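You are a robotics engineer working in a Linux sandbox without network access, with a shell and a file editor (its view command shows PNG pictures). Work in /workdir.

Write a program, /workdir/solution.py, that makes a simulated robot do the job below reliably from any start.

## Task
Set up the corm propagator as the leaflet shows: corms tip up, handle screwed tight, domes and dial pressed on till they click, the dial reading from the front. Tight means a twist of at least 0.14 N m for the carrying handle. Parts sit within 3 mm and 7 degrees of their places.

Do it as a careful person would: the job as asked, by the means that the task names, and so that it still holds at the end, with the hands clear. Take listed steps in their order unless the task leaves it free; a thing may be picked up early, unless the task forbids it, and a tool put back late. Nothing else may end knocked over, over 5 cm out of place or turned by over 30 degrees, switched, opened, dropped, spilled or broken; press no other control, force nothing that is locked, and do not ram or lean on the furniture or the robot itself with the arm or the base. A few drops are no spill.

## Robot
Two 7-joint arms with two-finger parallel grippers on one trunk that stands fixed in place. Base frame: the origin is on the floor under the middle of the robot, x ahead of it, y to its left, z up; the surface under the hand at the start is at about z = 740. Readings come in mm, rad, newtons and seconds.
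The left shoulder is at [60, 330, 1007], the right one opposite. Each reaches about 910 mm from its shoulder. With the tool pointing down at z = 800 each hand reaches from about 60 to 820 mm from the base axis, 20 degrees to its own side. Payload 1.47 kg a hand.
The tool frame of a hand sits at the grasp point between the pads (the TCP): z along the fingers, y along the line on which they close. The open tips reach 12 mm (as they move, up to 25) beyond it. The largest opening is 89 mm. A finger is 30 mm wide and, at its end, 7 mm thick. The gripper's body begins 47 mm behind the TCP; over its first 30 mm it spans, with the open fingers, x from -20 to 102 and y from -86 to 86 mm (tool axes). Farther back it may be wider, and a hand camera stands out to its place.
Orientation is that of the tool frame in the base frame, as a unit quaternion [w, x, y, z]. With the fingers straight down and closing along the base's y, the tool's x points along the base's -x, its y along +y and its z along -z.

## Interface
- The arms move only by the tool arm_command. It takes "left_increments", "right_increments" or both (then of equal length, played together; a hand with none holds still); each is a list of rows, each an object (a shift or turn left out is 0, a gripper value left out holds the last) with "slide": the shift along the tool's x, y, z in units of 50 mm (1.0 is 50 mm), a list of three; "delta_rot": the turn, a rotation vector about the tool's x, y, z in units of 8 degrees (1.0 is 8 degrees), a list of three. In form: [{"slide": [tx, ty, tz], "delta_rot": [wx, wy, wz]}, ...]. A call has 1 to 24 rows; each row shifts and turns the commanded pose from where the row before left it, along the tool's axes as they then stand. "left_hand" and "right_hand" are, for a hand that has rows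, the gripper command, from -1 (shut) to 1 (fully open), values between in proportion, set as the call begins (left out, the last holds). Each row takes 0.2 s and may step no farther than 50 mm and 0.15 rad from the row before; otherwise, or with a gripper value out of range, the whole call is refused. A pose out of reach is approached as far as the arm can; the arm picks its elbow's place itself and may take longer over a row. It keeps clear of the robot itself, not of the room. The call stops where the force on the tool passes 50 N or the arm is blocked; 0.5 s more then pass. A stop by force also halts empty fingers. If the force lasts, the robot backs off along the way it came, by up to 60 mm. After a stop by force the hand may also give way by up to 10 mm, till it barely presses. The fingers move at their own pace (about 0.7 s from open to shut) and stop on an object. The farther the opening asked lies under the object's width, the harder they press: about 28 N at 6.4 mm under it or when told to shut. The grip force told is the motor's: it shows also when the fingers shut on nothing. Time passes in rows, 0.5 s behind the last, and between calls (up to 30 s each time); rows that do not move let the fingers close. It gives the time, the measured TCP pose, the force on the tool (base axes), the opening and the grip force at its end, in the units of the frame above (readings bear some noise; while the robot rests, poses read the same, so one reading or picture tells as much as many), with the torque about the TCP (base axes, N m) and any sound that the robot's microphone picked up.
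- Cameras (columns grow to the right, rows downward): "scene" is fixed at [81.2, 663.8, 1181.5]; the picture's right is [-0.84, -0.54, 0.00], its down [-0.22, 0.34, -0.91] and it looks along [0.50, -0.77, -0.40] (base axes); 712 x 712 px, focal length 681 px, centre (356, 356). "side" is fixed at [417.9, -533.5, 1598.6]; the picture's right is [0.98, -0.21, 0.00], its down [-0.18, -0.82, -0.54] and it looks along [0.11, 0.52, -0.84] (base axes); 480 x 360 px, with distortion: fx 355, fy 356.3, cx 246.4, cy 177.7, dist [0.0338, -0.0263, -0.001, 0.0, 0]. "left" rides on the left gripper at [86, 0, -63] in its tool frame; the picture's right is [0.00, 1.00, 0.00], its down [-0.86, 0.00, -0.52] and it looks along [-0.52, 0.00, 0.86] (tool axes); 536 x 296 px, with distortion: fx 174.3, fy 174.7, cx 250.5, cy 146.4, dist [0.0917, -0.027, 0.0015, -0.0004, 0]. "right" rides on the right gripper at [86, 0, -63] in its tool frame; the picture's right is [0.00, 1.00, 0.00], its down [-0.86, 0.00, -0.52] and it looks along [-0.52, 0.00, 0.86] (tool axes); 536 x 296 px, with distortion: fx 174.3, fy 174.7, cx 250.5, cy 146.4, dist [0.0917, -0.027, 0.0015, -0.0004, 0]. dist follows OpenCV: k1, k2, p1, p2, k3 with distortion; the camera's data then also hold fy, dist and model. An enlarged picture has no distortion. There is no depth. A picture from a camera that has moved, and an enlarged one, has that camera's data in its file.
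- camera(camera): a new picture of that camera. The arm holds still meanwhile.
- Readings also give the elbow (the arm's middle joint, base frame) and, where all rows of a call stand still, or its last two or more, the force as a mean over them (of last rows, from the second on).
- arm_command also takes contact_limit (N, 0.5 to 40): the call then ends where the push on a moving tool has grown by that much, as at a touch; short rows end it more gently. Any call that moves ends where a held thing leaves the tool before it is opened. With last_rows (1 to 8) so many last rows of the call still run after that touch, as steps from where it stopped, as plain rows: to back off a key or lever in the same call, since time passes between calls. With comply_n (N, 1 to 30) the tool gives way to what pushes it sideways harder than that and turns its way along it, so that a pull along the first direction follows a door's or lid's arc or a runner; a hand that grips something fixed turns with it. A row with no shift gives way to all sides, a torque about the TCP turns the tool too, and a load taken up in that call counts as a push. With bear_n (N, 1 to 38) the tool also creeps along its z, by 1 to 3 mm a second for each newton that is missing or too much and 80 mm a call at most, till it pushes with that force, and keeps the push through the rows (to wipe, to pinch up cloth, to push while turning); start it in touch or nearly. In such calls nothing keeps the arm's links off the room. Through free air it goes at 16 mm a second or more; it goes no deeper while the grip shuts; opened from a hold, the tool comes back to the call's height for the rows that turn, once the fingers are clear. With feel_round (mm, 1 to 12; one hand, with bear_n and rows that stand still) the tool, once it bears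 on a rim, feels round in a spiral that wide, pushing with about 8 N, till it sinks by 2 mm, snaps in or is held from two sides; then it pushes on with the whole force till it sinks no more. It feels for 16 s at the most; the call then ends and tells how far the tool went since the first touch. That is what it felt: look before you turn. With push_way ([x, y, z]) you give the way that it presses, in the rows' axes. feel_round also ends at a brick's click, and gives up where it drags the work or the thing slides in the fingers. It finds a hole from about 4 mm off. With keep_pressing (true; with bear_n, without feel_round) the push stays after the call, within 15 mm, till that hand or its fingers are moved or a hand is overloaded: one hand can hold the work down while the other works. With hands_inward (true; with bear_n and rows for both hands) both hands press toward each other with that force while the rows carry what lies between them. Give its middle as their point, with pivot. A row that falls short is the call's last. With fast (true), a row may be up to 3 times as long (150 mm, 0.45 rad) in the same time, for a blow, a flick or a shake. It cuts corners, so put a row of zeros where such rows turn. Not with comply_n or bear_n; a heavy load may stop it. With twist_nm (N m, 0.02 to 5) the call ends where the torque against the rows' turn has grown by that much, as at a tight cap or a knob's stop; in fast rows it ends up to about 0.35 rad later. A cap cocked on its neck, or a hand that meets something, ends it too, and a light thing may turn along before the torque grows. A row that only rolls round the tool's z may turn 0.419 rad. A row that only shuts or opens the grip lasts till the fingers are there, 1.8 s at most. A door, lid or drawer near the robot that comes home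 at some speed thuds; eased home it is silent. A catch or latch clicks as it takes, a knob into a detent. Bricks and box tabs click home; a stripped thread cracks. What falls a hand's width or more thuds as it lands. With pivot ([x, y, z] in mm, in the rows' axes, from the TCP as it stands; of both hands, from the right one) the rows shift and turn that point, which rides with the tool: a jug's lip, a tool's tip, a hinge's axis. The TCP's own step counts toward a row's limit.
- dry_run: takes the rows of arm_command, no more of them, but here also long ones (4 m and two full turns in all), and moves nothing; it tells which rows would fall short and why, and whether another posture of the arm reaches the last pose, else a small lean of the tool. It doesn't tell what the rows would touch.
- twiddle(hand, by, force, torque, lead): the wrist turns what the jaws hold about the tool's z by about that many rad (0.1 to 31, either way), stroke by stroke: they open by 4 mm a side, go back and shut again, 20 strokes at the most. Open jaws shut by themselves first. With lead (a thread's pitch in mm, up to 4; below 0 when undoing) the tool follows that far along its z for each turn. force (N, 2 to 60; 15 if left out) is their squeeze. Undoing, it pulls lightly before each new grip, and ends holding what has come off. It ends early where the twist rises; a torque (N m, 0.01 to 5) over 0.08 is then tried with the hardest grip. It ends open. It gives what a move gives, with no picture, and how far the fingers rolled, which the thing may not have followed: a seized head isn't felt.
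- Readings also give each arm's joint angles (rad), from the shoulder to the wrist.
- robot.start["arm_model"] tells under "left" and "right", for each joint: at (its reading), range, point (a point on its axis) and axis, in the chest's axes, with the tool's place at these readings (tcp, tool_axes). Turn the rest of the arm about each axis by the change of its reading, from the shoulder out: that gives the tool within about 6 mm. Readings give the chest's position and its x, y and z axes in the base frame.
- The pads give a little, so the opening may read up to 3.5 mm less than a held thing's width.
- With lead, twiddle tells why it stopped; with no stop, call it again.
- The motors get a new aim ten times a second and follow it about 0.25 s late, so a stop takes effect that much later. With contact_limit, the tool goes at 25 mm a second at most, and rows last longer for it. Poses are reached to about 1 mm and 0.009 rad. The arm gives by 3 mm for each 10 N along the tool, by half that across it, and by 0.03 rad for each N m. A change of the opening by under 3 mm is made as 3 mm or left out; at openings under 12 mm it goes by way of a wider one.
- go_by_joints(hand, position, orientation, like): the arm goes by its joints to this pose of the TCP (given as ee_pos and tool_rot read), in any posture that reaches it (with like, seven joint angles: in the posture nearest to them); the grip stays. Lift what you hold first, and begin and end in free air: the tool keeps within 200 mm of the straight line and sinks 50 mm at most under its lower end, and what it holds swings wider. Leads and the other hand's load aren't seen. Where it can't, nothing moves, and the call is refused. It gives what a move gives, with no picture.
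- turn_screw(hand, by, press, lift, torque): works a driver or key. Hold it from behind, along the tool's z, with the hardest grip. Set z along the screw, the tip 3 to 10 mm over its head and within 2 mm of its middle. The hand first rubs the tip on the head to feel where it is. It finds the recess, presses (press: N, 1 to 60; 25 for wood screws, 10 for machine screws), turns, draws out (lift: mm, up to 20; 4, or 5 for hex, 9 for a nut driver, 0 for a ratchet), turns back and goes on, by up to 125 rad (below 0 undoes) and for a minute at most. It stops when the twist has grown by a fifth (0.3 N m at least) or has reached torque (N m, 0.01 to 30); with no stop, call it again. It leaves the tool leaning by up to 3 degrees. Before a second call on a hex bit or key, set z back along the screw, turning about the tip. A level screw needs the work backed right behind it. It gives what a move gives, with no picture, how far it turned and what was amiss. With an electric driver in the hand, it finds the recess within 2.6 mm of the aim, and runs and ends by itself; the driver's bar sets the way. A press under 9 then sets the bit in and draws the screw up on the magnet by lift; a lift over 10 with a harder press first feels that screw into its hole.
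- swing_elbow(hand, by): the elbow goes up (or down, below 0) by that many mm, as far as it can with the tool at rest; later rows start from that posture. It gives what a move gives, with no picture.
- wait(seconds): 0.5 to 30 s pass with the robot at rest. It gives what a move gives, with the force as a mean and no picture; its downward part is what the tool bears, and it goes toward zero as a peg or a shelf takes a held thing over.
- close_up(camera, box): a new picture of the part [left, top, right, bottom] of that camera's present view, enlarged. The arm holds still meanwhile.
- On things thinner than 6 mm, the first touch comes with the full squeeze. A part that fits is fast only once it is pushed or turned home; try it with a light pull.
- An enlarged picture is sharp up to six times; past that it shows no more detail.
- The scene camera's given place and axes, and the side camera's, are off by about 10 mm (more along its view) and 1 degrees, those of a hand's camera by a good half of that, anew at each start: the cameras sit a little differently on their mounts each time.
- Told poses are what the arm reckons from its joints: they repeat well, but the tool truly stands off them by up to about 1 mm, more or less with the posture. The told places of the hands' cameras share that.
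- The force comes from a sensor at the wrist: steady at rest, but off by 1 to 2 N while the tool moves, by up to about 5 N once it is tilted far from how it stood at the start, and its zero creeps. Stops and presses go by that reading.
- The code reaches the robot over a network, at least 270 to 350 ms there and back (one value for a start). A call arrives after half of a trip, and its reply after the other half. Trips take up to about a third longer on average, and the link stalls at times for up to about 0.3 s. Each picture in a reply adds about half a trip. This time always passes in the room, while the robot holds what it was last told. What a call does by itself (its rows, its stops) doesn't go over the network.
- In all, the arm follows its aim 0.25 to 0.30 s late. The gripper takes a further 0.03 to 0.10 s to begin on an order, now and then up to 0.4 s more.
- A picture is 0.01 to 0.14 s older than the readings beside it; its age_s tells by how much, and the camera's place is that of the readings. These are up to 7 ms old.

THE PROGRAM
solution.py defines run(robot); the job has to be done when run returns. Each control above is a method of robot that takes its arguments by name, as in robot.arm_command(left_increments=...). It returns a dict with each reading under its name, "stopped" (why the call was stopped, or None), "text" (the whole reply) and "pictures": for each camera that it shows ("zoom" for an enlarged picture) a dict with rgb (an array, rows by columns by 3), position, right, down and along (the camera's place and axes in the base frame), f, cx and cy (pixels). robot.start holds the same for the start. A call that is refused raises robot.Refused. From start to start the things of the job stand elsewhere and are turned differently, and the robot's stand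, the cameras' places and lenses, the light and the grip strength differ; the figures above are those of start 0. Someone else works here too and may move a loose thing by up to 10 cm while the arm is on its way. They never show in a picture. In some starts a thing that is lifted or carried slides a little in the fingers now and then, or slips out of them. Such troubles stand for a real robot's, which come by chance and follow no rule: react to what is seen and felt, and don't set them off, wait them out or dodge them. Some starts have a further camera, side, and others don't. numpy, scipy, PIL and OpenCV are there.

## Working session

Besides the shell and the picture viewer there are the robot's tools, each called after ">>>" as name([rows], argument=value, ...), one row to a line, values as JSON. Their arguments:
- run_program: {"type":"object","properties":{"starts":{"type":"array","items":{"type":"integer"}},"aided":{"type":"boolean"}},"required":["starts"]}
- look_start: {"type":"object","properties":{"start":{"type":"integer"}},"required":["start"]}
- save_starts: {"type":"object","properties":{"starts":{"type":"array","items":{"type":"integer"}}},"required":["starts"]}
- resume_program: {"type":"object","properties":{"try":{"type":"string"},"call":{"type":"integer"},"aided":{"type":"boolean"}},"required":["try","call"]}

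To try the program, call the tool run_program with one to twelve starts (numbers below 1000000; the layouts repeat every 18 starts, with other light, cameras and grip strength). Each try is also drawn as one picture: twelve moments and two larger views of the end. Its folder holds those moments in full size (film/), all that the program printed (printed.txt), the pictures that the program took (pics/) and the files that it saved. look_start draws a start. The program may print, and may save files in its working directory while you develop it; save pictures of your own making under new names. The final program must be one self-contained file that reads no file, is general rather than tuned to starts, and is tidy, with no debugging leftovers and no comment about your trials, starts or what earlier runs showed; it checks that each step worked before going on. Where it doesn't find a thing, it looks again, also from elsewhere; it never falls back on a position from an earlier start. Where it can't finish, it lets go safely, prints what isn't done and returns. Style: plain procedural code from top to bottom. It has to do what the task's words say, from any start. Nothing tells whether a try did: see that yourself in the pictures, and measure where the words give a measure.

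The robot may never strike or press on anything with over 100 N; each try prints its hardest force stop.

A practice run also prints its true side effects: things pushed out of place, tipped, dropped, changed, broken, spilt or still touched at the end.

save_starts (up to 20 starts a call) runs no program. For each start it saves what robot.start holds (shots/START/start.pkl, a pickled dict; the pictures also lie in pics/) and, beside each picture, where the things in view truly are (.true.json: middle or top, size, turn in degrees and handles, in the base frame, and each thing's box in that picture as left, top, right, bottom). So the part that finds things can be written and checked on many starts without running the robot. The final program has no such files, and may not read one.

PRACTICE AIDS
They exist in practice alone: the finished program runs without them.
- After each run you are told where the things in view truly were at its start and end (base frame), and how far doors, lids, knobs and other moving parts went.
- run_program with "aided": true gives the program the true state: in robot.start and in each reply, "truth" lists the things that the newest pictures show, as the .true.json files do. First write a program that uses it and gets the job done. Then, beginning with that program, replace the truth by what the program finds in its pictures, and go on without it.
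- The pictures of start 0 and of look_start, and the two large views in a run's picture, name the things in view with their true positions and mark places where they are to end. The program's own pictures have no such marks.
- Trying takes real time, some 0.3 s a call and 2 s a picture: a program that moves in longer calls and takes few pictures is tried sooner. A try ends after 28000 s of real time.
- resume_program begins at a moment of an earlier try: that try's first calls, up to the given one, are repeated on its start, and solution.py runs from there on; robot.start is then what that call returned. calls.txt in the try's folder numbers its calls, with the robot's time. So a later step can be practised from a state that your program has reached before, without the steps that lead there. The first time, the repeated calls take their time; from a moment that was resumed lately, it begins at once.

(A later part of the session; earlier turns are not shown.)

```bash
cd /workdir && cat p4_plan.py p5_look.py
```

```text
# ---------------------------------------------------------------- keeping clear
# The hand camera's line of sight to the grip while the hand hovers, in the tool frame.
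SIGHT = np.linspace((86, 0, -88), (35, 0, -15), 10)


def seated():
    return [placed(STATE["base"], part) for part in STATE["seated"]]


def loose():
    return sum(STATE["loose"].values(), [])


def carried(hand):
    return placed(ARMS[hand], ARMS[hand]["held"])


def columns(but=None):
    """All that stands on the table as upright cylinders (x, y, top, radius), except at one spot.
    The first one is for the leaflet behind the trays."""
    trays = list(STATE["trays"].values())
    found = [(max([tray["p"][0] for tray in trays], default=700) + TRAY[0] + 25 + 9000, 0, 1100, 9000)]
    for thing in trays + loose() + ([STATE["base"]] + seated() if STATE["base"] else []):
        found += [tuple(to_world(thing, c[:3])) + (c[3],) for c in COLUMNS[thing["kind"]]]
    found = np.array(found)
    return found if but is None else found[np.linalg.norm(found[:, :2] - but[:2], axis=1) > 17]


def hand_points(gap, held=None):
    """Points all over the gripper and what it holds, in the tool frame."""
    points = []
    for middle, half in hand_boxes(gap):
        ticks = [np.linspace(-h, h, int(h / 5) + 2) for h in half[:2]] + [[half[2], max(-half[2], half[2] - 20)]]
        points.append(middle + np.stack(np.meshgrid(*ticks), -1).reshape(-1, 3))
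    for x, y, top, radius in COLUMNS[held["kind"]] if held else []:
        points += [to_world(held, disc(z, radius, 12) + (x, y, 0)) for z in (0, top)]
    return np.vstack(points)


def gaps(points, p, R, things):
    """How far each point of the hand lies beside each of the columns near it, and how far over it."""
    things = things[np.linalg.norm(things[:, :2] - p[:2], axis=1) - things[:, 3] < 230]
    P = (points @ R.T + p)[:, None]
    return np.hypot(P[..., 0] - things[:, 0], P[..., 1] - things[:, 1]) - things[:, 3], P[..., 2] - things[:, 2]


def clearance(points, p, R, things):
    return np.min(np.maximum(*gaps(points, p, R, things)), initial=99)


def shaft(hand, p, yaw, tilt, z):
    """Poses straight up from p to the height z, drawn toward the shoulder where the arm falls short."""
    heights = np.linspace(p[2], z, int(abs(z - p[2]) / 25) + 2)
    return [np.r_[within_reach(hand, np.r_[p[:2], h], orient(yaw, tilt), 641), yaw, tilt] for h in heights]


def rise(hand, by, **options):
    arm = ARMS[hand]
    return follow(hand, shaft(hand, arm["aim"], arm["yaw"], arm["tilt"], arm["aim"][2] + by)[1:], **options)


def route(hand, end, points):
    """Poses across to the end pose that run no higher than it takes to clear everything.
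    A held part goes round high things rather than over them, and keeps off the table's edge."""
    arm, things, ways = ARMS[hand], columns(), []
    start = np.r_[arm["aim"], arm["yaw"], arm["tilt"]]
    level, length = max(start[2], end[2]), np.linalg.norm((end - start)[:2])
    for detour in range(-150, 151, 30) if arm.get("held") and length > 150 else [0]:
        share = np.linspace(0, 1, int(max((length + abs(detour)) / 20, np.abs(end - start)[3:].max() / 7)) + 2)[:, None]
        way = start + share * (end - start)
        way[:, :3] += detour * np.minimum(1, 2 - 4 * abs(share - 0.5)) * unit(np.cross(UP, (end - start)[:3]))
        for pose in way:
            beside, over = gaps(points, pose[:3], orient(*pose[3:]), things)
            pose[2] = max(level, min(pose[2] + 12 - np.min(over[beside < 12], initial=99), HIGH))
        z = ndimage.maximum_filter1d(way[:, 2], 3)
        way[:, 2] = np.minimum(np.maximum.accumulate(z), np.maximum.accumulate(z[::-1])[::-1])
        reached = np.array([np.r_[within_reach(hand, pose[:3], orient(*pose[3:]), 641), pose[3:]] for pose in way])
        risk = way[:, 2] + 0.6 * np.maximum(STATE["edge"] + 130 - way[:, 0], 0)
        ways.append((risk.mean() + abs(detour) * (0.05 + np.abs(reached - way).max()), reached))
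    return min(ways, key=lambda way: way[0])[1]


def travel(hand, p, yaw, tilt, gap=None):
    """Goes up, across and down to a pose; an empty hand goes far ways by its joints.
    Tells whether it got there, with what it held."""
    arm, p = ARMS[hand], np.array(p, float)
    yaw, held = wrist_yaw(hand, p, yaw), arm.get("held")
    if np.linalg.norm(np.r_[p - arm["aim"], yaw - arm["yaw"], tilt - arm["tilt"]]) < 8:
        return not move(hand, p, yaw, tilt, gap)["stopped"] and not lost(hand)
    if not held and (abs(yaw - arm["yaw"]) > 60 or np.linalg.norm((p - arm["aim"])[:2]) > 200 or abs(arm["joints"][2]) > 0.8):
        if arm["aim"][2] < HIGH - 1 and rise(hand, HIGH - arm["aim"][2])["stopped"]:
            return False
        swing(hand, within_reach(hand, np.r_[p[:2], max(p[2], HIGH)], orient(yaw, tilt)), yaw, tilt)
    across = route(hand, np.r_[p, yaw, tilt], hand_points(max(arm["gap"], gap or 0), held))
    if held: print("route", across[::3, :3].round().astype(int).tolist())  #dbg
    up = shaft(hand, arm["aim"], arm["yaw"], arm["tilt"], across[0, 2])
    down = shaft(hand, p, yaw, tilt, across[-1, 2])[::-1]
    for poses, opening in ((up[1:], None), (across[1:], gap), (down[1:], None)):
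        if opening or np.linalg.norm(poses[-1] - np.r_[arm["aim"], arm["yaw"], arm["tilt"]]) > 0.5:
            reply = follow(hand, poses, opening, step=25 if held else 45)
            st(hand, "travel")  #dbg
            if reply["stopped"] or lost(hand):
                return False
    return True


def park(hand):
    p = np.array([460, 430 * SIDE[hand], 1020.0])
    if np.linalg.norm(ARMS[hand]["p"] - p) > 20:
        travel(hand, p, 45 * SIDE[hand], 0)


def use(hand):
    """Makes room for this hand."""
    park("left" if hand == "right" else "right")


def grip_point(thing, yaw, tilt):
    """Where the TCP goes to hold a thing that stands upright."""
    tips, width, _ = GRIPS[thing["kind"]]
    lean = np.sin(np.radians(tilt))
    return thing["p"] + turn(yaw) @ (20 * lean, 0, tips + 15 * abs(lean)) - tip_z(width) * orient(yaw, tilt)[:, 2]


def comfort(hand, thing, yaw, tilt, points, things):
    """How good a pose for taking or leaving a thing is; below -50 it can't be used."""
    p, R = grip_point(thing, yaw, tilt), orient(yaw, tilt)
    span = stretch(hand, p + 45 * UP, R)
    roll = SIDE[hand] * (wrist_yaw(hand, p, yaw) - heading(hand, p)) - 180
    if span > 640 or abs(roll) > 165:
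        return -99
    room = clearance(points, p, R, things)
    strain = 0.25 * max(span - 605, 0) + 0.2 * max(abs(roll) - 155, 0) + 0.01 * (roll + 180)
    blind = 0.4 * np.clip(12 - clearance(SIGHT, p, R, things), 0, 20)
    return min(room, 14) - strain - blind - 99 * (room < 1.5)


def plan(parts, goal):
    """The part, hand, tilt and the two yaws that make the easiest move to the goal."""
    kind, best = goal["kind"], (-50, None)
    points, at_goal = hand_points(GRIPS[kind][2]), columns(goal["p"])
    for hand in ARMS:
        for tilt in [0] if kind == "handle" else [0, 5, -5, 10, -10, 15, -15, 20, -20, 25, -25, 30, -30]:
            if 28 - 0.5 * abs(tilt) < best[0]:
                break
            yaws = yaw_of(goal["R"]) + np.arange(0, 360, 180 if kind == "label" else 10)
            if kind == "handle":
                yaws = np.array([heading(hand, goal["p"]) - 22])
            ends = np.array([comfort(hand, goal, yaw, tilt, points, at_goal) for yaw in yaws])
            for part in parts if ends.max() > -50 else []:
                at_part = columns(part["p"])
                own = yaw_of(part["R"]) + np.arange(0, 360, 180 if kind == "label" else 10)
                starts = np.array([comfort(hand, part, yaw, tilt, points, at_part) for yaw in own])
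                score = starts[:, None] + ends - 0.5 * abs(tilt) - 99 * (kind == "dial" and 1 - np.eye(36))
                i, j = np.unravel_index(score.argmax(), score.shape)
                if score[i, j] > best[0]:
                    best = (score[i, j], (part, hand, tilt, own[i], yaws[j]))
    print("plan", kind, round(best[0], 1), best[1] and (best[1][0]["p"].round(), best[1][1:]))  #dbg
    return best[1]


# ---------------------------------------------------------------- looking round
KIT = {"brown tray": {"cup": 4, "dark corm": 2, "pale corm": 2},
       "purple tray": {"dial": 1, "handle": 1, "dome": 4, "white label": 2, "black label": 2}}
NEAR_HAND = {"brown tray": "left", "purple tray": "right"}
LEAST_SCORE = {"cup": 0.45, "dial": 0.55, "handle": 0.4, "dome": 0.48, "corm": 0.27, "label": 0.2}
# Turn of the hand, and how far it stands back and up, for a first look and for further ones.
VIEWPOINTS = [(20, 110, 255), (50, 110, 255), (25, 60, 215), (80, 100, 290)]


def look_from(hand, target, aside, back, height, tilt=12):
    yaw, held = heading(hand, target) + SIDE[hand] * aside, ARMS[hand].get("held")
    tilt = ARMS[hand]["tilt"] if held else tilt
    p = within_reach(hand, target + turn(yaw) @ (-back, 0, height), orient(yaw, tilt), 625)
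    travel(hand, p, yaw, tilt, None if held else OPEN)


def match_fingers(hand, picture):
    """Shifts the camera's mount till the fingers are where the picture shows them; tells if they match."""
    arm, origin = ARMS[hand], dict(picture["hands"][0], p=np.zeros(3), R=np.eye(3))
    view, E = dict(picture, **arm["mount"]), outline(origin, None)[::2]
    shifts = 2.0 * (np.indices((17, 17, 33)).reshape(3, -1).T - (8, 8, 16)) @ view["R"].T
    score = edge_score(view, evidence(view, view["f"] / 100)[0], shifts[:, None] + E[:, :3], E[:, 3:6])
    fingers = max((fit(dict(origin, p=shift), [view], (8, 8, 8, 0, 0, 0.7), (4, 2.5, 1.5, 0.8))
                   for shift in shifts[np.argsort(-score)[:10]]), key=lambda f: f["match"])
    if fingers["match"] > 0.8:
        arm["mount"] = {"p": to_local(fingers, view["p"]), "R": fingers["R"].T @ view["R"]}
    show("fingers", dict(picture, **arm["mount"]), [dict(origin, match=fingers["match"])]); print(hand, "mount", arm["mount"]["p"].round(2), "%.2f" % fingers["match"])  #dbg
    return fingers["match"] > 0.8


def fit_base(base, view, spread, reaches):
    """Fits the base together with the parts that sit on it."""
    held = [carried(hand) for hand in ARMS if ARMS[hand].get("held")]
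    base = fit(dict(base, parts=STATE["seated"]), [view], spread, reaches, held)
    return dict(base, R=turn(yaw_of(base["R"])))


def spot_base(view, middle, half):
    """The base, if the picture shows it within 'half' of 'middle'."""
    found = search(view, "base", np.r_[middle[:2], TABLE], (half, half), 6, [turn(a) for a in range(0, 360, 5)], 3)
    fits = [fit_base(base, view, (10, 10, 3, 0, 0, 5), (7, 4, 2.5, 1.5)) for base in found]
    base = max(fits, key=lambda b: b["match"] * b["score"])
    show("spot", view, [base]); print("spot", [(round(float(b["score"]), 2), round(b["match"], 2)) for b in fits], fmt(base))  #dbg
    return base if base["match"] > 0.55 and base["score"] > 0.25 else None


def calibrate(hand):
    """Finds out how the hand's camera sits: its place from the fingers, its lean from the level base."""
    arm, middle = ARMS[hand], np.array([640, 30, TABLE])
    for aside, _, _ in VIEWPOINTS:
        pictures = []
        for back, height in ((260, 300), (150, 290)):
            look_from(hand, middle, aside, back, height, 0)
            pictures.append(look(hand, to_world(arm, ball(0, 105))))
        fingers = dict(pictures[0], rgb=np.max([view["rgb"] for view in pictures], 0))
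        if not match_fingers(hand, fingers):
            continue
        base = spot_base(look(hand, ball(middle, 500)), middle, 220)
        if not base:
            continue
        look_from(hand, base["p"], aside, 50, 190, 5)
        view = look(hand, to_world(base, rectangle((0, -15, 25), 115, 90)[:, :3]))
        for reaches in ((7, 4, 2.5, 1.5, 1), (3, 1.5, 1), (1.5, 1)):
            base = fit(base, [view], (10, 10, 10, 1, 1, 3), reaches)
            level = Rot.align_vectors([UP], [base["R"][:, 2]])[0].as_matrix()
            arm["mount"]["R"] = arm["R"].T @ level @ view["R"]
            match_fingers(hand, fingers)
            before, view = view, hand_view(hand, view)
            base = dict(base, p=to_world(view, to_local(before, base["p"])), R=view["R"] @ before["R"].T @ base["R"])
        show("cal", view, [base]); print("cal", fmt(base))  #dbg
        if base["match"] > 0.7:
            uv = project(view, to_world(base, disc(PLATE, 78, 60)))
            white = np.median([sample(view["rgb"][..., k], uv[in_picture(view, uv)]) for k in range(3)], 1)
            arm["white"] = white / white.mean()
            STATE["base"] = dict(base, R=turn(yaw_of(base["R"])))
            return
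    raise RuntimeError("the base wasn't found, or the %s camera couldn't be set by it" % hand)


def find_tray(name):
    hand = NEAR_HAND[name]
    middle = np.array([STATE["base"]["p"][0] - 30, STATE["base"]["p"][1] + 290 * SIDE[hand], TABLE])
    for aside, _, _ in VIEWPOINTS:
        look_from(hand, middle, aside, 130, 310, 0)
        view = look(hand, ball(middle, 600))
        tray = search(view, name, middle, (160, 140), 6, [turn(a) for a in range(-24, 25, 4)], 1)[0]
        tray = fit(tray, [view], (10, 10, 0, 0, 0, 5), (8, 5, 3, 2))
        show("tray", view, [tray]); print(name, fmt(tray), tray["score"], table_edge(view, tray))  #dbg
        if tray["score"] > 0.5 and tray["match"] > 0.6:
            STATE["trays"][name], STATE["edge"] = tray, min(STATE["edge"], table_edge(view, tray))
            return
    raise RuntimeError("the %s wasn't found" % name)


def survey(tray_name, viewpoint):
    """Looks over a tray and notes the loose parts that stand there."""
    hand, tray = NEAR_HAND[tray_name], STATE["trays"][tray_name]
    use(hand)
    look_from(hand, tray["p"], *viewpoint)
    half = np.add(TRAY, -10 if viewpoint == VIEWPOINTS[0] else 60)
    view = look(hand, to_world(tray, [(i * half[0], j * half[1], z) for i, j in CORNERS for z in (0, 50)]))
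    wanted = {name: count - sum(part["name"] == name for part in STATE["seated"]) for name, count in KIT[tray_name].items()}
    guesses, found = [], []
    for name in filter(wanted.get, wanted):
        turns = [turn(90 + a) for a in ((-20, 0, 20) if "label" in name else (0,))]
        guesses += search(view, name, tray["p"] + 4 * UP, half + 5, 3, turns, wanted[name] + 3)
    for part in sorted(guesses, key=lambda guess: -guess["score"]):
        if not wanted[part["name"]] or part["score"] < LEAST_SCORE[part["kind"]]:
            continue
        sight = part["p"] + 15 * UP + np.arange(-150, 150, 4)[:, None] * unit(part["p"] + 15 * UP - view["p"])
        part = fit(part, [view], (4, 4, 0, 0, 0, 10 * (part["kind"] == "label")), (3, 2, 1.5))
        if part["match"] > 0.4 and all(distance(other, sight).min() > 1 for other in found + seated()):
            found.append(read_dial(view, part) if part["kind"] == "dial" else part)
            wanted[part["name"]] -= 1
    show("survey", view, found)  #dbg
    print("    missing", {k: v for k, v in wanted.items() if v}) if any(wanted.values()) else 0  #dbg
    print("    weak", [(p["name"], p["p"].round().tolist(), round(float(p["score"]), 2)) for p in found if p["score"] < 1.2 * LEAST_SCORE[p["kind"]]]) if any(p["score"] < 1.2 * LEAST_SCORE[p["kind"]] for p in found) else 0  #dbg
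    for part in STATE["loose"].get(tray_name, []):
        if wanted[part["name"]] and all(np.linalg.norm(part["p"] - other["p"]) > 15 for other in found):
            found.append(dict(part, unseen=True))
    STATE["loose"][tray_name] = found


def find_base(hand):
    """Looks for the base again, round where it was last seen."""
    for aside, _, _ in VIEWPOINTS:
        look_from(hand, STATE["base"]["p"], aside, 60, 260, 5)
        view = look(hand, ball(STATE["base"]["p"], 380))
        base = fit_base(STATE["base"], view, (10, 10, 0.5, 0, 0, 5), (7, 4, 2.5, 1.5))
        show("refind", view, [base]); print("refind", fmt(base))  #dbg
        base = base if base["match"] > 0.75 else spot_base(view, STATE["base"]["p"], 130)
        if base:
            STATE["base"] = base
            return
    raise RuntimeError("the base wasn't found again")
```

```bash
cd /workdir && cat p6_base.py p7_parts.py p8_run.py
```

```text
# ---------------------------------------------------------------- setting the base straight
def base_at(middle, yaw):
    """The base with the middle of its plate at that spot."""
    return {"kind": "base", "p": np.r_[middle[:2], TABLE] + turn(yaw) @ (0, 15, 0), "R": turn(yaw)}


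def way_home():
    """Poses that lead the base, between the trays, to the table's edge with its front toward the robot."""
    base, trays = STATE["base"], STATE["trays"].values()
    edge = max(STATE["edge"], 350)
    ys = np.arange(*sorted(tray["p"][1] for tray in trays), 2)

    def room(P):
        return min(distance(tray, P).min() for tray in trays)

    plate = rectangle((0, -15, 8), 120, 97.5, step=15)[:, :3]
    x = max(edge + 106, min(edge + 175, 560))
    spare = np.array([room(to_world(base_at((x, y), -90), plate)) for y in ys])
    home = (x, min(ys[spare >= min(spare.max(), 14)], key=abs), -90)
    yaw = -90 + wrap(yaw_of(base["R"]) + 90)
    stops = [np.r_[to_world(base, (0, -15, 0))[:2], yaw], home]
    if abs(yaw + 90) > 12:
        spot = max(((x, y) for x in edge + np.arange(130, 200, 10) for y in ys), key=lambda q: room(np.r_[q, TABLE + 8]))
        stops[1:1] = [spot + (yaw,), spot + (-90,)]
        print("turning room", room(np.r_[spot, TABLE + 8]) - 153)  #dbg
    way = [stops[0]]
    for a, b in zip(np.array(stops), np.array(stops[1:])):
        way += list(np.linspace(a, b, int(np.linalg.norm((b - a) * (1, 1, 2)) / 12) + 2)[1:])
    return np.array(way)


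def slot_grip(pose, slot, flip, tilt):
    """TCP and yaw for holding the base by a label slot; pose is the plate's middle and its yaw."""
    yaw = pose[2] + flip
    return grip_point({"kind": "slot", "p": to_world(base_at(pose, pose[2]), slot)}, yaw, tilt), yaw


def drag_base():
    """Slides the base home, as far as one grip on a label slot will do. Tells whether it was home already."""
    way = way_home()
    print("base from", way[0].round(1), "to", way[-1].round(1), len(way))  #dbg
    if all(np.abs(way[-1] - way[0]) < (10, 10, 5)):
        return True
    options, points = [], hand_points(GRIPS["slot"][2])
    for hand in ARMS:
        for slot in SLOTS:
            for flip, tilt in [(f, t) for f in (0, 180) for t in (0, 15, -15)]:
                grips = [slot_grip(pose, slot, flip, tilt) for pose in way]
                whole = wrist_yaw(hand, *grips[0]) - grips[0][1]
                spans = [stretch(hand, p + 40 * UP, orient(yaw, tilt)) for p, yaw in grips]
                rolls = [abs(yaw + whole - heading(hand, p) - 180 * SIDE[hand]) for p, yaw in grips]
                count = int(np.argmax(np.r_[(np.array(spans) > 635) | (np.array(rolls) > 162), True]))
                things = columns(to_world(STATE["base"], slot))
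                if count > 1 and clearance(points, grips[0][0], orient(grips[0][1], tilt), things) > 4:
                    options.append((count - max(spans[:count]) / 1000 - abs(tilt) / 20, count, hand, slot, flip, tilt))
    if not options:
        raise RuntimeError("the base is out of reach")
    _, count, hand, slot, flip, tilt = max(options, key=lambda option: option[0])
    print("drag", count, hand, slot, flip, tilt)  #dbg
    arm = ARMS[hand]
    use(hand)
    p, yaw = slot_grip(way[0], slot, flip, tilt)
    travel(hand, p + 45 * UP, yaw, tilt, GRIPS["slot"][2])
    if see_base(hand, to_world(STATE["base"], slot)):
        start = np.r_[to_world(STATE["base"], (0, -15, 0))[:2], way[0, 2] + wrap(yaw_of(STATE["base"]["R"]) - way[0, 2])]
        p, yaw = slot_grip(start, slot, flip, tilt)
        whole = wrist_yaw(hand, p, yaw) - yaw
        move(hand, p + 25 * UP, yaw + whole)
        if not move(hand, p, step=4, contact_limit=6)["stopped"]:
            move(hand, gap=0)
            st(hand, "slot shut")  #dbg
            if abs(arm["gap"] - GRIPS["slot"][1]) < 2.5:
                grips = [slot_grip(pose, slot, flip, tilt) for pose in way[1:count]]
                leads = np.clip(np.diff(way[:count, 2]), -5, 5)  # the slot twists a little in the fingers
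                follow(hand, [np.r_[p, yaw + whole + lead, tilt] for (p, yaw), lead in zip(grips, leads)])
                st(hand, "dragged")  #dbg
                STATE["base"] = base_at(way[count - 1], way[count - 1, 2])
        move(hand, gap=GRIPS["slot"][2])
        rise(hand, 40)
    find_base(hand)
    return False


def see_base(hand, spot):
    """Takes a close look at the base round a spot, and tells whether it is about where it was."""
    view = look(hand, ball(spot, 160))
    base = fit_base(STATE["base"], view, (4, 4, 0.7, 0, 0, 1.5), (5, 3, 2, 1.2, 0.8))
    show("base", view, [base], [carried(hand)] if ARMS[hand].get("held") else []); print("see", fmt(base), "moved", (base["p"] - STATE["base"]["p"]).round(1))  #dbg
    if base["match"] > 0.65:
        STATE["base"] = base
    return base["match"] > 0.65


# ---------------------------------------------------------------- taking and fitting a part
# How high over its seat a part's foot meets the mouth of the seat, and under what height it is surely inside.
MOUTHS = {"handle": (12, 8.5), "dial": (6, 3.5), "cup": (11, 5.5), "corm": (8, 4), "dome": (6, 3.5), "label": (16, 8)}
# Where to try a seat, one after the other: along the pads and across them.
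TRIES = [(0, 0), (0, 0), (1.2, 0), (-1.2, 0), (0, 1), (0, -1), (2.5, 0), (-2.5, 0), (4, 0), (-4, 0)]


def extent(part, margin):
    """Points round a part, to aim a picture by."""
    top = max(column[2] for column in COLUMNS[part["kind"]])
    return ball(to_world(part, top / 2 * UP), max(top, 45) + margin)


def holding(hand):
    return "held" in ARMS[hand] and not lost(hand)


def turn_between(part, goal):
    """The turn that a keyed part needs to stand like the goal."""
    angle = yaw_of(goal["R"]) - yaw_of(part["R"])
    return {"dial": wrap(angle), "label": wrap(2 * angle) / 2}.get(part["kind"], 0)


def see_part(hand, part, others):
    """A loose part as a close look shows it, or None if it isn't there."""
    view, spread = look(hand, extent(part, 35)), (3, 3, 0.1, 0, 0, 8 * (part["kind"] == "label"))
    for stand in (STANDS.get(part["kind"], []), []):
        fits = [fit(dict(part, p=p, parts=stand), [view], spread, (4, 2.5, 1.5, 0.8), others)
                for p in part["p"] + np.r_[disc(0, 4, 4), [(0, 0, 0)]]]
        seen = dict(max(fits, key=lambda one: one["match"]), parts=[])
        score = search(view, part["name"], seen["p"], (0, 0), 2, [seen["R"]], 1)[0]["score"]
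        show("hover", view, [dict(seen, parts=stand)], others); print("hover", part["name"], "%.2f" % score, fmt(seen), "moved", (seen["p"] - part["p"]).round(1), true(seen))  #dbg
        if seen["match"] > 0.62 and score > 0.6 * LEAST_SCORE[part["kind"]]:
            return read_dial(view, seen) if part["kind"] == "dial" else seen
    return None


def pick(hand, part, yaw, tilt):
    """Takes up a loose part, if a close look finds it where it was seen."""
    arm, kind = ARMS[hand], part["kind"]
    others = [other for other in loose() + seated() if other is not part]
    use(hand)
    if not travel(hand, grip_point(part, yaw, tilt) + 40 * UP, yaw, tilt, GRIPS[kind][2]):
        return False
    seen = see_part(hand, part, others)
    if not seen:
        return False
    yaw = arm["yaw"] + turn_between(part, seen)
    p = grip_point(seen, yaw, tilt)
    move(hand, p + 32 * UP, yaw)
    settle(hand, p + 32 * UP)
    if move(hand, p, step=4, contact_limit=4)["stopped"]:
        st(hand, "bumped")  #dbg
        rise(hand, 40)
        return False
    move(hand, gap=0)
    st(hand, "shut")  #dbg
    arm["held"] = dict(relative(arm, seen), origin=(seen, yaw))
    arm["held"]["p"][1] = 0
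    if kind == "label":
        arm["held"]["R"] = arm["R"].T @ turn(np.degrees(np.arctan2(-arm["R"][0, 1], arm["R"][1, 1])))
    if abs(arm["gap"] - GRIPS[kind][1]) > min(2.5, GRIPS[kind][1] / 2):
        let_go(hand)
        return False
    STATE["loose"] = {tray: [other for other in parts if other is not part] for tray, parts in STATE["loose"].items()}
    rise(hand, 30, step=8)
    return True


def let_go(hand):
    kind = ARMS[hand].pop("held")["kind"]
    move(hand, gap=GRIPS[kind][2])
    rise(hand, 40, step=10)


def carry(hand, p, yaw):
    """Brings the held part upright with its foot to p, and tells whether it got there."""
    held = ARMS[hand]["held"]
    tilt = np.degrees(np.arctan2(-held["R"][0, 2], -held["R"][2, 2]))
    return holding(hand) and travel(hand, p - orient(yaw, tilt) @ held["p"], yaw, tilt)


def lower(hand, goal, height, limit):
    """Lowers the held part to that height over the goal, or till it meets something. Tells its height then."""
    arm = ARMS[hand]
    move(hand, arm["aim"] + (goal["p"][2] + height - carried(hand)["p"][2]) * UP, step=1.3, contact_limit=limit)
    st(hand, "lower %s" % (carried(hand)["p"] - goal["p"]).round(1))  #dbg
    return carried(hand)["p"][2] - goal["p"][2]


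def put_back(hand):
    """Sets the held part down where it was taken from."""
    origin, yaw = ARMS[hand]["held"]["origin"]
    if holding(hand) and carry(hand, origin["p"] + 30 * UP, yaw):
        settle(hand, origin["p"] + 24 * UP, ARMS[hand]["held"]["p"], contact_limit=4)
        lower(hand, origin, -4, 4)
    let_go(hand)


def see_held(hand, view):
    """Notes where the held part is, if the picture shows that it has slid or turned between the pads."""
    arm, part = ARMS[hand], carried(hand)
    pads = to_world(arm, (tip_z(arm["gap"]) - 8) * UP)

    def merit(one):
        return one["match"] - 0.008 * np.linalg.norm(one["p"] - part["p"])

    def best(guesses, spread):
        return max((fit(guess, [view], spread, (3, 2, 1.2, 0.8), seated(), arm["R"], pads) for guess in guesses), key=merit)

    found = best([dict(part, p=part["p"] + slide * arm["R"][:, 2]) for slide in (0, -3, 3, -6, 6, 9)], (0.5, 0.5, 3, 1, 1, 0))
    if found["match"] < 0.8:
        E, edges, guesses = visible_edges(view, part, []), evidence(view, view["f"] / 130)[0], []
        shifts = 1.5 * (np.indices((17, 1, 13)).reshape(3, -1).T - (8, 0, 4)) @ arm["R"].T + pads
        for lean in range(-21, 22, 3):
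            R = Rot.from_rotvec(lean * arm["R"][:, 1], degrees=True).as_matrix()
            score = edge_score(view, edges, shifts[:, None] + (E[:, :3] - pads) @ R.T, E[:, 3:6] @ R.T)
            guesses.append(dict(part, p=shifts[score.argmax()] + R @ (part["p"] - pads), R=R @ part["R"]))
        turned = best(guesses, (2, 0.5, 2, 1, 3, 0))
        print("   wide", fmt(turned), ((turned["p"] - part["p"]) @ arm["R"]).round(1), "narrow %.2f" % found["match"])  #dbg
        found = turned if merit(turned) > merit(found) + 0.04 else found
    slid = found["match"] > 0.7 and found["count"] > 20 and np.linalg.norm(found["p"] - part["p"]) > 1.8
    print("carried", fmt(found), "SLID" * int(slid), ((found["p"] - part["p"]) @ arm["R"]).round(1), true(part)); DBG["held"] = found  #dbg
    if slid:
        arm["held"] = relative(arm, found)
    return slid


def see_seat(hand, seat):
    """Where the seat is now, by a close look from over it."""
    goal = placed(STATE["base"], seat)
    view = look(hand, np.r_[extent(carried(hand), 12), ball(goal["p"], 55)])
    see_held(hand, view)
    cups = [cup for cup in seated() if cup["kind"] == "cup" and np.linalg.norm((cup["p"] - goal["p"])[:2]) < 10]
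    holder = cups[0] if cups else dict(STATE["base"], parts=[])
    others = [other for other in seated() if not cups or np.linalg.norm((other["p"] - holder["p"])) > 1]
    near = fit(holder, [view], (1, 1, 0.2, 0, 0, 0), (2, 1.2, 0.8), others + [carried(hand)] + [STATE["base"]] * len(cups))
    print("near", fmt(near), "off", (near["p"] - holder["p"]).round(1), true(near)); show("seat", view, [DBG["held"], near])  #dbg
    goal["p"] += (near["p"] - holder["p"]) * (near["match"] > 0.5)
    goal["p"][2] = TABLE + seat["p"][2]
    return goal


def screw_in(hand, goal):
    """Starts the handle on its thread, and tells whether a light pull finds it caught."""
    arm = ARMS[hand]
    move(hand, yaw=arm["yaw"] - 300, bear_n=4, twist_nm=0.1)
    st(hand, "rolled %s" % (carried(hand)["p"] - goal["p"]).round(1))  #dbg
    caught = move(hand, arm["aim"] + 5 * UP, step=1, contact_limit=3)["stopped"]
    st(hand, "pulled")  #dbg
    return bool(caught) and holding(hand)


def tighten(hand):
    for _ in range(4):
        reply = note(STATE["robot"].twiddle(hand=hand, by=12, force=15, torque=0.22, lead=1.5))
        take_aim_from_reading(hand)
        st(hand, "twiddle")  #dbg
        if reply["stopped"]:
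            return "rose to the torque" in reply["stopped"]
    return False


def push_home(hand, goal):
    """Lowers the held part into its seat and tells whether it went home."""
    kind = goal["kind"]
    mouth, inside = MOUTHS[kind]
    if not settle(hand, goal["p"] + (mouth + 5) * UP, ARMS[hand]["held"]["p"], contact_limit=4):
        return False
    height = lower(hand, goal, -7, 3)
    if height > 1.5 and kind != "handle":
        height = lower(hand, goal, -7, 7)
    if height > inside or not holding(hand):
        return False
    if kind == "handle":
        return screw_in(hand, goal)
    if kind in ("dial", "dome") and "snap" not in STATE["reply"]["text"]:
        lower(hand, goal, -14, 26)
        return "snap" in STATE["reply"]["text"]
    return True


def insert(hand, seat, yaw):
    """Carries the held part to its seat and fits it there; where it meets the rim, it lifts and tries anew."""
    arm, kind = ARMS[hand], seat["kind"]
    hover = (45 if kind == "dome" else MOUTHS[kind][0] + 15) * UP
    for along, across in TRIES:
        for _ in range(3):
            spot = to_world(STATE["base"], seat["p"])
            if not carry(hand, spot + hover, yaw):
                return False
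            if see_base(hand, spot):
                break
            find_base(hand)
        else:
            return False
        goal = see_seat(hand, seat)
        goal["p"] += turn(arm["yaw"]) @ (along, across, 0)
        carry(hand, goal["p"] + hover, arm["yaw"] + turn_between(carried(hand), goal))
        home = push_home(hand, goal)
        move(hand, arm["p"])
        if home:
            return True
        print("RETRY", seat["name"], along, across)  #dbg
        rise(hand, goal["p"][2] + hover[2] - carried(hand)["p"][2], step=5)
    return False


def in_seat(hand, seat):
    """Looks whether a part sits as it should."""
    goal = placed(STATE["base"], seat)
    view = look(hand, extent(goal, 25))
    others = seated() + [STATE["base"]]
    part = fit(goal, [view], (2, 2, 1, 2, 2, 2 * (seat["kind"] == "label")), (3, 2, 1.2, 0.8), others)
    twist = wrap(yaw_of(read_dial(view, part)["R"]) - yaw_of(goal["R"])) if seat["kind"] == "dial" else 0
    show("done", view, [part], others); print("DONE", seat["name"], fmt(part), "off", (part["p"] - goal["p"]).round(1), "twist %.1f" % twist, true(part))  #dbg
    return part["match"] > 0.5 and np.linalg.norm(part["p"] - goal["p"]) < 3 and abs(twist) < 5


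def fit_part(name, spot):
    seat = {"name": name, "kind": name.split()[-1], "p": np.array(spot, float), "R": np.eye(3)}
    tray = next(tray for tray in KIT if name in KIT[tray])
    print("=====", name, spot, STATE["reply"]["time_s"])  #dbg
    for viewpoint in VIEWPOINTS[:1] + VIEWPOINTS * 2:
        survey(tray, viewpoint)
        choice = plan([part for part in loose() if part["name"] == name and not part.get("unseen")], placed(STATE["base"], seat))
        if not choice:
            continue
        part, hand, tilt, yaw, goal_yaw = choice
        if not pick(hand, part, yaw, tilt):
            continue
        if not insert(hand, seat, goal_yaw):
            if not holding(hand):  #dbg
                dev_lost(hand, part)  #dbg
            put_back(hand)
            continue
        if name == "handle" and not tighten(hand):
            raise RuntimeError("the handle isn't tight")
        let_go(hand)
        if name == "handle":
            STATE["seated"].append(seat)
            return find_base(hand)
        ok = in_seat(hand, seat)
        STATE["seated"].append(seat)
        return
    print("SKIPPED", name)


# ---------------------------------------------------------------- the job
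def set_base():
    for _ in range(6):
        if drag_base():
            return
    raise RuntimeError("the base couldn't be set straight")


def steps():
    """The leaflet's parts and their seats in order: the back row first, and first the side far from the tray."""
    from_left, from_right = (3, 2, 1, 0), (2, 3, 0, 1)
    return ([("handle", PLATE * UP), ("dial", DIAL_RING)] + [("cup", RINGS[i]) for i in from_left]
            + [("dark corm" if RINGS[i][0] < 0 else "pale corm", RINGS[i] + 25 * UP) for i in from_left]
            + [("dome", RINGS[i] + 30 * UP) for i in from_right]
            + [("black label" if SLOTS[i][0] < 0 else "white label", SLOTS[i]) for i in from_right])


def run(robot):
    if RESUME:  #dbg
        restore(robot, RESUME)  #dbg
    else:  #dbg
        begin(robot)
        for hand in ARMS:
            park(hand)
        for name, hand in NEAR_HAND.items():
            use(hand)
            calibrate(hand)
            find_tray(name)
        for name in ("purple tray", "brown tray"):
            survey(name, VIEWPOINTS[0])
        set_base()
    for name, spot in steps()[len(STATE["seated"]):]:
        checkpoint(str(len(STATE["seated"])))  #dbg
        fit_part(name, spot)
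        if name == "handle":
            set_base()
    for hand in ARMS:
        park(hand)
```

```bash
cd /workdir && cat dbg.py x21.py x20.py dev.py mk.sh mkx.sh cp.py pr.sh ed.py
```

```text
import pickle, time
DBG = {"n": 0}
import builtins
def print(*a):
    with open("log.txt", "a") as f: builtins.print(*a, file=f)
def trace(r):
    press = [l for l in r["text"].split("\n") if "hardest press" in l or "heard" in l]
    with open("trace.txt", "a") as f:
        builtins.print(r["time_s"], *[(h, r[h + "_ee_pos"], r[h + "_elbow"], r[h + "_joint angles"]) for h in ("left", "right")], press, file=f)
def overlay(view, things, k=1.5, others=None):
    im = cv2.resize(np.ascontiguousarray(view["rgb"][..., ::-1]), None, fx=k, fy=k, interpolation=cv2.INTER_CUBIC)
    for t in things:
        E = visible_edges(view, t, others if others is not None else [])
        for u in (project(view, E[:, :3]) if len(E) else []):
            cv2.circle(im, (int(((u[0] + .5) * k - .5) * 16), int(((u[1] + .5) * k - .5) * 16)), 16, (0, 0, 255), -1, cv2.LINE_AA, 4)
    return np.ascontiguousarray(im[::-1, ::-1])
def show(tag, view, things, others=None):
    DBG["n"] += 1
    im = overlay(view, things, others=others)
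    cv2.putText(im, f"{DBG['n']} {tag} " + " ".join(f"{t.get('match', 0):.2f}" for t in things[:4]), (4, 18), 0, 0.6, (255, 255, 0), 2)
    cv2.imwrite(f"d{DBG['n']:03d}_{tag}.jpg", im, [1, 88])
    v = dict(view, rgb=cv2.imencode(".png", view["rgb"])[1])
    pickle.dump((v, things, others), open(f"d{DBG['n']:03d}_{tag}.pkl", "wb"))
def unshow(path):
    v, things, others = pickle.load(open(path, "rb"))
    v["rgb"] = cv2.imdecode(v["rgb"], 1)
    return v, things, others
def fmt(t):
    return f"{t['kind']} {np.round(t['p'], 2).tolist()} yaw {yaw_of(t['R']):.2f} lean {lean_of(t['R']):.2f} match {t.get('match', 0):.2f}/{t.get('count', 0)}"
def st(h, tag=""):
    a = ARMS[h]; r = STATE["reply"]
    extra = [l for l in r["text"].split("\n") if not any(k in l for k in ("_ee_pos", "_tool_rot", "_ft_force", "_torque", "_finger_gap", "_gripper_force", "_joint a", "_elbow", "chest", "time_s", "mean force", "allow a turn"))]
    print("  ", tag, r["time_s"], a["p"].round(1).tolist(), "e", (a["p"] - a["aim"]).round(1).tolist(), "yaw %.1f" % a["yaw"], "F", a["force"].round(1).tolist(), "T", r[h + "_torque"], "gap", a["gap"], r[h + "_gripper_force"], "j3,7", a["joints"][2], a["joints"][6], (r["stopped"] or "")[:90], [e[:150] for e in extra if not e.startswith(("stops so far", "stopped in row"))])
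def checkpoint(tag, **more):
    pickle.dump((ARMS, {k: v for k, v in STATE.items() if k not in ("robot", "reply")}, more), open(f"cp_{tag}.pkl", "wb")); print("CHECKPOINT", tag, STATE["reply"]["time_s"])
def restore(robot, path):
    import glob
    arms, state, more = pickle.load(open(glob.glob("/workdir/runs/" + path)[0], "rb"))
    for h in ARMS: ARMS[h].update(arms[h])
    STATE.update(state); STATE["robot"] = robot
    note(robot.wait(seconds=0.5))
    return more
def true(thing):
    T = DBG.get("truth")
    if not T: return ""
    if isinstance(T, dict): T = T["things"]
    T = [t for t in T if t["name"].split()[-1] == thing["kind"]]
    if not T: return ""
    mid = thing["p"] + thing["R"][:, 2] * {"cup": 18, "corm": 17, "dome": 26, "label": 25, "dial": 8.6, "handle": 57.4}.get(thing["kind"], 0)
    t = min(T, key=lambda t: np.linalg.norm(np.array(t["centre"]) - mid))
    return "TRUE-EST %s yaw %s tilt %s" % ((np.array(t["centre"]) - mid).round(1).tolist(), t.get("yaw"), t.get("tilt"))
def things_true():
    T = DBG.get("truth") or []
    return T["things"] if isinstance(T, dict) else T
def dev_lost(hand, part, end=True):
    arm = ARMS[hand]; where = carried(hand)["p"]
    print("LOST", part["name"], "from", part["p"].round(), "at", where.round(), STATE["reply"]["time_s"])
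    let_go(hand)
    for k, (aside, back, height) in enumerate(((20, 70, 260), (80, 70, 260))):
        t = np.r_[where[:2], TABLE]
        look_from(hand, t, aside, back, height, 5)
        v = look(hand, ball(t, 330)); v["truth"] = things_true(); v["world"] = {k: STATE[k] for k in ("base", "trays", "loose", "seated", "edge")}; v["where"] = where
        show("lost", v, [part][:0])
    print("   TRUE", [(t["name"], t["centre"], t.get("yaw"), t.get("tilt")) for t in things_true() if t["name"].split()[-1] == part["kind"]])
    if end: raise SystemExit

def dev_drop(hand, seat, yaw, rng):
    arm, kind = ARMS[hand], seat["kind"]
    hover = (45 if kind == "dome" else MOUTHS[kind][0] + 15) * UP
    held = arm["held"]; tilt = arm["tilt"]
    p = to_world(STATE["base"], seat["p"]) + hover - orient(yaw, tilt) @ held["p"]
    yaw = wrist_yaw(hand, p, yaw)
    across = route(hand, np.r_[p, yaw, tilt], hand_points(arm["gap"], held))
    follow(hand, shaft(hand, arm["aim"], arm["yaw"], arm["tilt"], across[0, 2])[1:], step=25)
    k = len(across) - (rng.integers(3, 6) if rng.random() < 0.6 else rng.integers(3, len(across) - 2))
    follow(hand, across[1:k], step=25)
    follow(hand, across[k:k + 3], gap=min(OPEN, arm["gap"] + 30), step=25)
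    move(hand, gap=0)

def run(robot):
    restore(robot, RESUME)
    rng = np.random.default_rng(SEED)
    S = steps()
    for i in DROPS:
        name, spot = S[i]
        seat = {"name": name, "kind": name.split()[-1], "p": np.array(spot, float), "R": np.eye(3)}
        tray = next(tray for tray in KIT if name in KIT[tray])
        survey(tray, VIEWPOINTS[0])
        choice = plan([part for part in loose() if part["name"] == name and not part.get("unseen")], placed(STATE["base"], seat))
        if not choice: continue
        part, hand, tilt, yaw, goal_yaw = choice
        if not pick(hand, part, yaw, tilt): continue
        dev_drop(hand, seat, goal_yaw, rng)
        where = carried(hand)["p"]; let_go(hand)
        t = np.r_[where[:2], TABLE + 20]
        for aside, back, height, tl in ((20, 0, 220, -20), (20, 90, 200, 5), (110, 90, 200, 5)):
            look_from(hand, t, aside, back, height, tl)
            v = look(hand, ball(t, 270)); v["truth"] = things_true(); v["world"] = {k: STATE[k] for k in ("base", "trays", "loose", "seated", "edge")}; v["where"] = where; v["name"] = name
            show("lost", v, [])
        print("DROPPED", name, where.round(), [(t["centre"], t.get("yaw"), t.get("tilt")) for t in things_true() if t["name"].split()[-1] == part["kind"]])

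def run(robot):
    begin(robot)
    for hand in ARMS: park(hand)
    for A, B, tilt in (("left", "right", 90), ("right", "left", -90)):
        s = SIDE[A]; spot = np.array([560, 0, 930.0])
        yaw = -90 * s if tilt > 0 else 90 * s
        travel(A, spot + (0, 24 * s, 20), yaw, 0, 16)
        st(A, "A there"); print(ARMS[A]["joints"])
        r = move(A, spot + (0, 24 * s, 0), tilt=tilt); st(A, "A tilted"); print(ARMS[A]["joints"], r[A + "_elbow"], r["text"][-300:])
        for byaw in (heading(B, spot) + 40 * SIDE[B], heading(B, spot) + 130 * SIDE[B]):
            travel(B, spot + (0, 0, 15 + 24 + 60), byaw, 0, 28); st(B, "B hover")
            r = move(B, spot + (0, 0, 15 + 24 + 3), step=4, contact_limit=4); st(B, "B down"); print(r["text"][-400:])
            show("h", look(B, ball(spot, 150)), [tool(A)])
            robot.camera(camera="scene")
            rise(B, 60)
        park(B)
        move(A, spot + (0, 24 * s, 20), tilt=0); st(A, "A back"); print(ARMS[A]["joints"])
        park(A)
import sys; sys.path.insert(0,"/workdir")
import glob,sys,pickle
exec(open('/workdir/p1_shapes.py').read()+open('/workdir/p2_fit.py').read()+open('/workdir/p2b_find.py').read()+open('/workdir/dbg.py').read())
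from mont import mont
def views(run,tag): return [unshow(f)[0] for f in sorted(glob.glob(f'/workdir/runs/{run:03d}_*/d*_{tag}.pkl'))]
def T(kind,x,y,z=744,yaw=0): return {"kind":kind,"p":np.array([x,y,z],float),"R":turn(yaw)}
def tile(ims,cols,out='/workdir/v/s.png',scale=None):
    h,w=ims[0].shape[:2]; scale=scale or min(1,1600/cols/w)
    ims=[cv2.resize(i,(int(w*scale),int(h*scale)),interpolation=cv2.INTER_AREA) for i in ims]
    while len(ims)%cols: ims.append(ims[0]*0)
    cv2.imwrite(out,np.vstack([np.hstack(ims[i:i+cols]) for i in range(0,len(ims),cols)]))
def rims(t,vs,circles,reach=1.0,others=(),self_hide=True):
    """fit (z,r) of circles + xy + per-view shift"""
    from scipy.optimize import least_squares
    C=np.array([c[:2] for c in circles],float); xy=t["p"][:2].copy(); sh=np.zeros((len(vs),3))
    for rch in (reach,reach,0.7,0.5):
        obs=[]
        for vi,v in enumerate(vs):
            for ci,c in enumerate(circles):
                o=np.r_[xy,t["p"][2]]+sh[vi]
                E=circle(o+C[ci,0]*UP,C[ci,1],c[2],90)
                a=np.arange(90)*2*np.pi/90
                toward=unit((v["p"]-o)[:2])@np.array([np.cos(a),np.sin(a)])
                k=in_picture(v,project(v,E[:,:3]))&~hidden(v,E[:,:3],v["hands"]+list(others),0.5)
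                if c[3]=='near': k&=toward>0.15
                if c[3]=='far': k&=toward<-0.15
                if not k.any(): continue
                f,n,w,s=find_edges(v,E[k],rch); obs.append((vi,ci,a[k],f,n,w,s))
        def res(x):
            c=x[:C.size].reshape(-1,2); q=x[C.size:C.size+2]; s3=x[C.size+2:].reshape(-1,3); out=[s3.ravel()/0.3*0.6]
            for vi,ci,a,f,n,w,s in obs:
                P=np.r_[q,t["p"][2]]+s3[vi]+np.c_[c[ci,1]*np.cos(a),c[ci,1]*np.sin(a),c[ci,0]+0*a]
                out.append(((project(vs[vi],P)-f)*n).sum(1)/s*np.sqrt(w))
            return np.concatenate(out)
        r=least_squares(res,np.r_[C.ravel(),xy,sh.ravel()],loss='cauchy',f_scale=0.15); x=r.x
        C=x[:C.size].reshape(-1,2); xy=x[C.size:C.size+2]; sh=x[C.size+2:].reshape(-1,3)
    print(t["kind"],xy.round(2),'shifts',sh.round(2).tolist())
    for ci,c in enumerate(circles): print('   ',c,'->',C[ci].round(2),'w %.2f'%np.mean(np.concatenate([o[5] for o in obs if o[1]==ci])))
    ims=[]
    for vi,v in enumerate(vs):
        k=2;im=cv2.resize(np.ascontiguousarray(v["rgb"][...,::-1]),None,fx=k,fy=k,interpolation=cv2.INTER_CUBIC)
        for o in obs:
            if o[0]!=vi: continue
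            a=o[2][::2];c=C[o[1]]
            for u in project(v,np.r_[xy,t["p"][2]]+sh[vi]+np.c_[c[1]*np.cos(a),c[1]*np.sin(a),c[0]+0*a]):
                cv2.circle(im,(int(((u[0]+.5)*k-.5)*16),int(((u[1]+.5)*k-.5)*16)),14,(0,0,255),-1,cv2.LINE_AA,4)
        ims.append(im[::-1,::-1][:,240:-240])
    return ims
def plan(view,z,x0,x1,y0,y1,k=1.0):
    xs=np.arange(x1,x0,-1/k); ys=np.arange(y1,y0,-1/k)
    P=np.stack(np.broadcast_arrays(xs[:,None],ys[None],z),-1)
    uv=project(view,P).astype(np.float32)
    im=cv2.remap(np.ascontiguousarray(view['rgb'][...,::-1]),uv[...,0],uv[...,1],cv2.INTER_CUBIC)
    for x in range(int(np.ceil(x0/50)*50),int(x1),50):
        r=int(round((x1-x)*k)); cv2.line(im,(0,r),(8,r),(0,255,255)); cv2.putText(im,str(x),(8,r+4),0,.35,(0,255,255))
    for y in range(int(np.ceil(y0/50)*50),int(y1),50):
        c=int(round((y1-y)*k)); cv2.line(im,(c,0),(c,8),(0,255,255)); cv2.putText(im,str(y),(c-12,18),0,.35,(0,255,255))
    return im
def load(run,s,n): return unshow(glob.glob(f'/workdir/runs/{run:03d}_start{s}/d{n:03d}_*.pkl')[0])[0]
def goodbad(view, t, others, k=2, reach=0.8):
    im = cv2.resize(np.ascontiguousarray(view["rgb"][..., ::-1]), None, fx=k, fy=k, interpolation=cv2.INTER_CUBIC)
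    E = visible_edges(view, t, others or [])
    f,n,w,s = find_edges(view,E,reach); uv=project(view,E[:,:3])
    g = w*(np.abs(((uv-f)*n).sum(1)/s) < np.maximum(.5,.8/s))
    for u,x in zip(uv,g):
        cv2.circle(im, (int(((u[0] + .5) * k - .5) * 16), int(((u[1] + .5) * k - .5) * 16)), 22, (255*x, 0, 255*(1-x)), -1, cv2.LINE_AA, 4)
    return np.ascontiguousarray(im[::-1, ::-1])
def shot(run,s,n): return unshow(glob.glob(f'/workdir/runs/{run:03d}_start{s}/d{n:03d}_*.pkl')[0])
from builtins import print
cat p1_shapes.py p2_fit.py p2b_find.py dbg.py p3_move.py p4_plan.py p5_look.py p6_base.py p7_parts.py p8_run.py > solution.py; echo "RESUME = '$1'" >> solution.py; python3 -m py_compile solution.py
cat p1_shapes.py p2_fit.py p2b_find.py dbg.py p3_move.py p4_plan.py p5_look.py p6_base.py p7_parts.py p8_run.py $1 > solution.py; echo "RESUME = '$2'" >> solution.py; echo "$3" >> solution.py; python3 -m py_compile solution.py
import sys,re
run,tag=sys.argv[1:3]
t=[float(l.split()[-1]) for l in open(f'runs/{run}/log.txt') if l.startswith(f'CHECKPOINT {tag} ')][0]
print([l.split()[0] for l in open(f'runs/{run}/calls.txt') if l[0].isdigit() and float(l.split()[1])<=t+0.05][-1])
grep -v -E "   travel|CHECKPOINT" runs/$1/log.txt | sed -e 's/j3,7.*stopped in row \([0-9]*\) ([a-z]* hand): \(.\{20\}\)[^[]*/ STOP\1 \2 /' -e 's/ T \[[^]]*\]//' -e 's/j3,7 [-0-9.]* [-0-9.]*//' -e 's/e \[0.0, 0.0, 0.0\]//' -e 's/np.float64//g' | cut -c1-180
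def sub(f,a,b):
    s=open(f).read(); assert s.count(a)==1,(f,a,s.count(a)); open(f,'w').write(s.replace(a,b))
def cut(f,a,b,new):
    s=open(f).read(); i=s.index(a); j=s.index(b,i) if b else len(s); open(f,'w').write(s[:i]+new+s[j:])
```

>>> resume_program(try="029_start26", call=240, aided=true)

```text
start 26: the program ran to its end; ended at 1276 s after 393 calls; force stops 0; side effects: prop dome a on the floor; picture: runs/031_start26/film.png
truly, at the start (base frame, mm): propagator base middle [575.0, 95.0, 756.0], turned -87.0 degrees; green cup middle [577.0, 415.0, 762.0], turned -90.0 degrees; dark corm middle [485.0, 448.0, 761.0], turned -90.0 degrees; black corm label middle [460.0, -135.0, 769.0], turned -90.0 degrees; green cup middle [579.0, 269.0, 762.0], turned 146.0 degrees; pale corm middle [485.0, 396.0, 761.0], turned -90.0 degrees; white corm label middle [503.0, -135.0, 769.0], turned -90.0 degrees; green cup middle [660.0, 415.0, 762.0], turned -90.0 degrees; dark corm middle [485.0, 292.0, 761.0], turned -90.0 degrees; black corm label middle [460.0, -200.0, 769.0], turned -90.0 degrees; green cup middle [669.0, 313.0, 762.0], turned 178.0 degrees; pale corm middle [485.0, 344.0, 761.0], turned -90.0 degrees; white corm label middle [503.0, -200.0, 769.0], turned -90.0 degrees; clear dome middle [577.0, -165.0, 770.0], turned -90.0 degrees; clear dome middle [577.0, -255.0, 770.0], turned -90.0 degrees; clear dome middle [660.0, -165.0, 770.0], turned -90.0 degrees
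truly, at the end (base frame, mm): propagator base middle [538.0, 45.0, 756.0], turned -92.0 degrees; green cup middle [592.0, -2.0, 774.0], turned -2.0 degrees; dark corm middle [531.0, 231.0, 751.0], turned 102.0 degrees; black corm label middle [713.0, 49.0, 741.0], turned -129.0 degrees; green cup middle [510.0, 2.0, 774.0], turned 173.0 degrees; pale corm middle [475.0, 116.0, 764.0], turned -28.0 degrees; white corm label middle [538.0, -97.0, 752.0], turned -89.0 degrees; green cup middle [513.0, 92.0, 774.0], turned -42.0 degrees; dark corm middle [608.0, 126.0, 764.0], turned 104.0 degrees; black corm label middle [702.0, -67.0, 741.0], turned 69.0 degrees; green cup middle [597.0, 87.0, 774.0], turned 14.0 degrees; pale corm middle [733.0, 67.0, 747.0], turned -170.0 degrees; white corm label middle [551.0, -135.0, 745.0], turned -91.0 degrees; clear dome middle [222.0, 5.0, 69.0], turned -92.0 degrees; clear dome middle [551.0, -202.0, 767.0], turned 29.0 degrees; clear dome middle [677.0, 37.0, 763.0], turned 24.0 degrees
```

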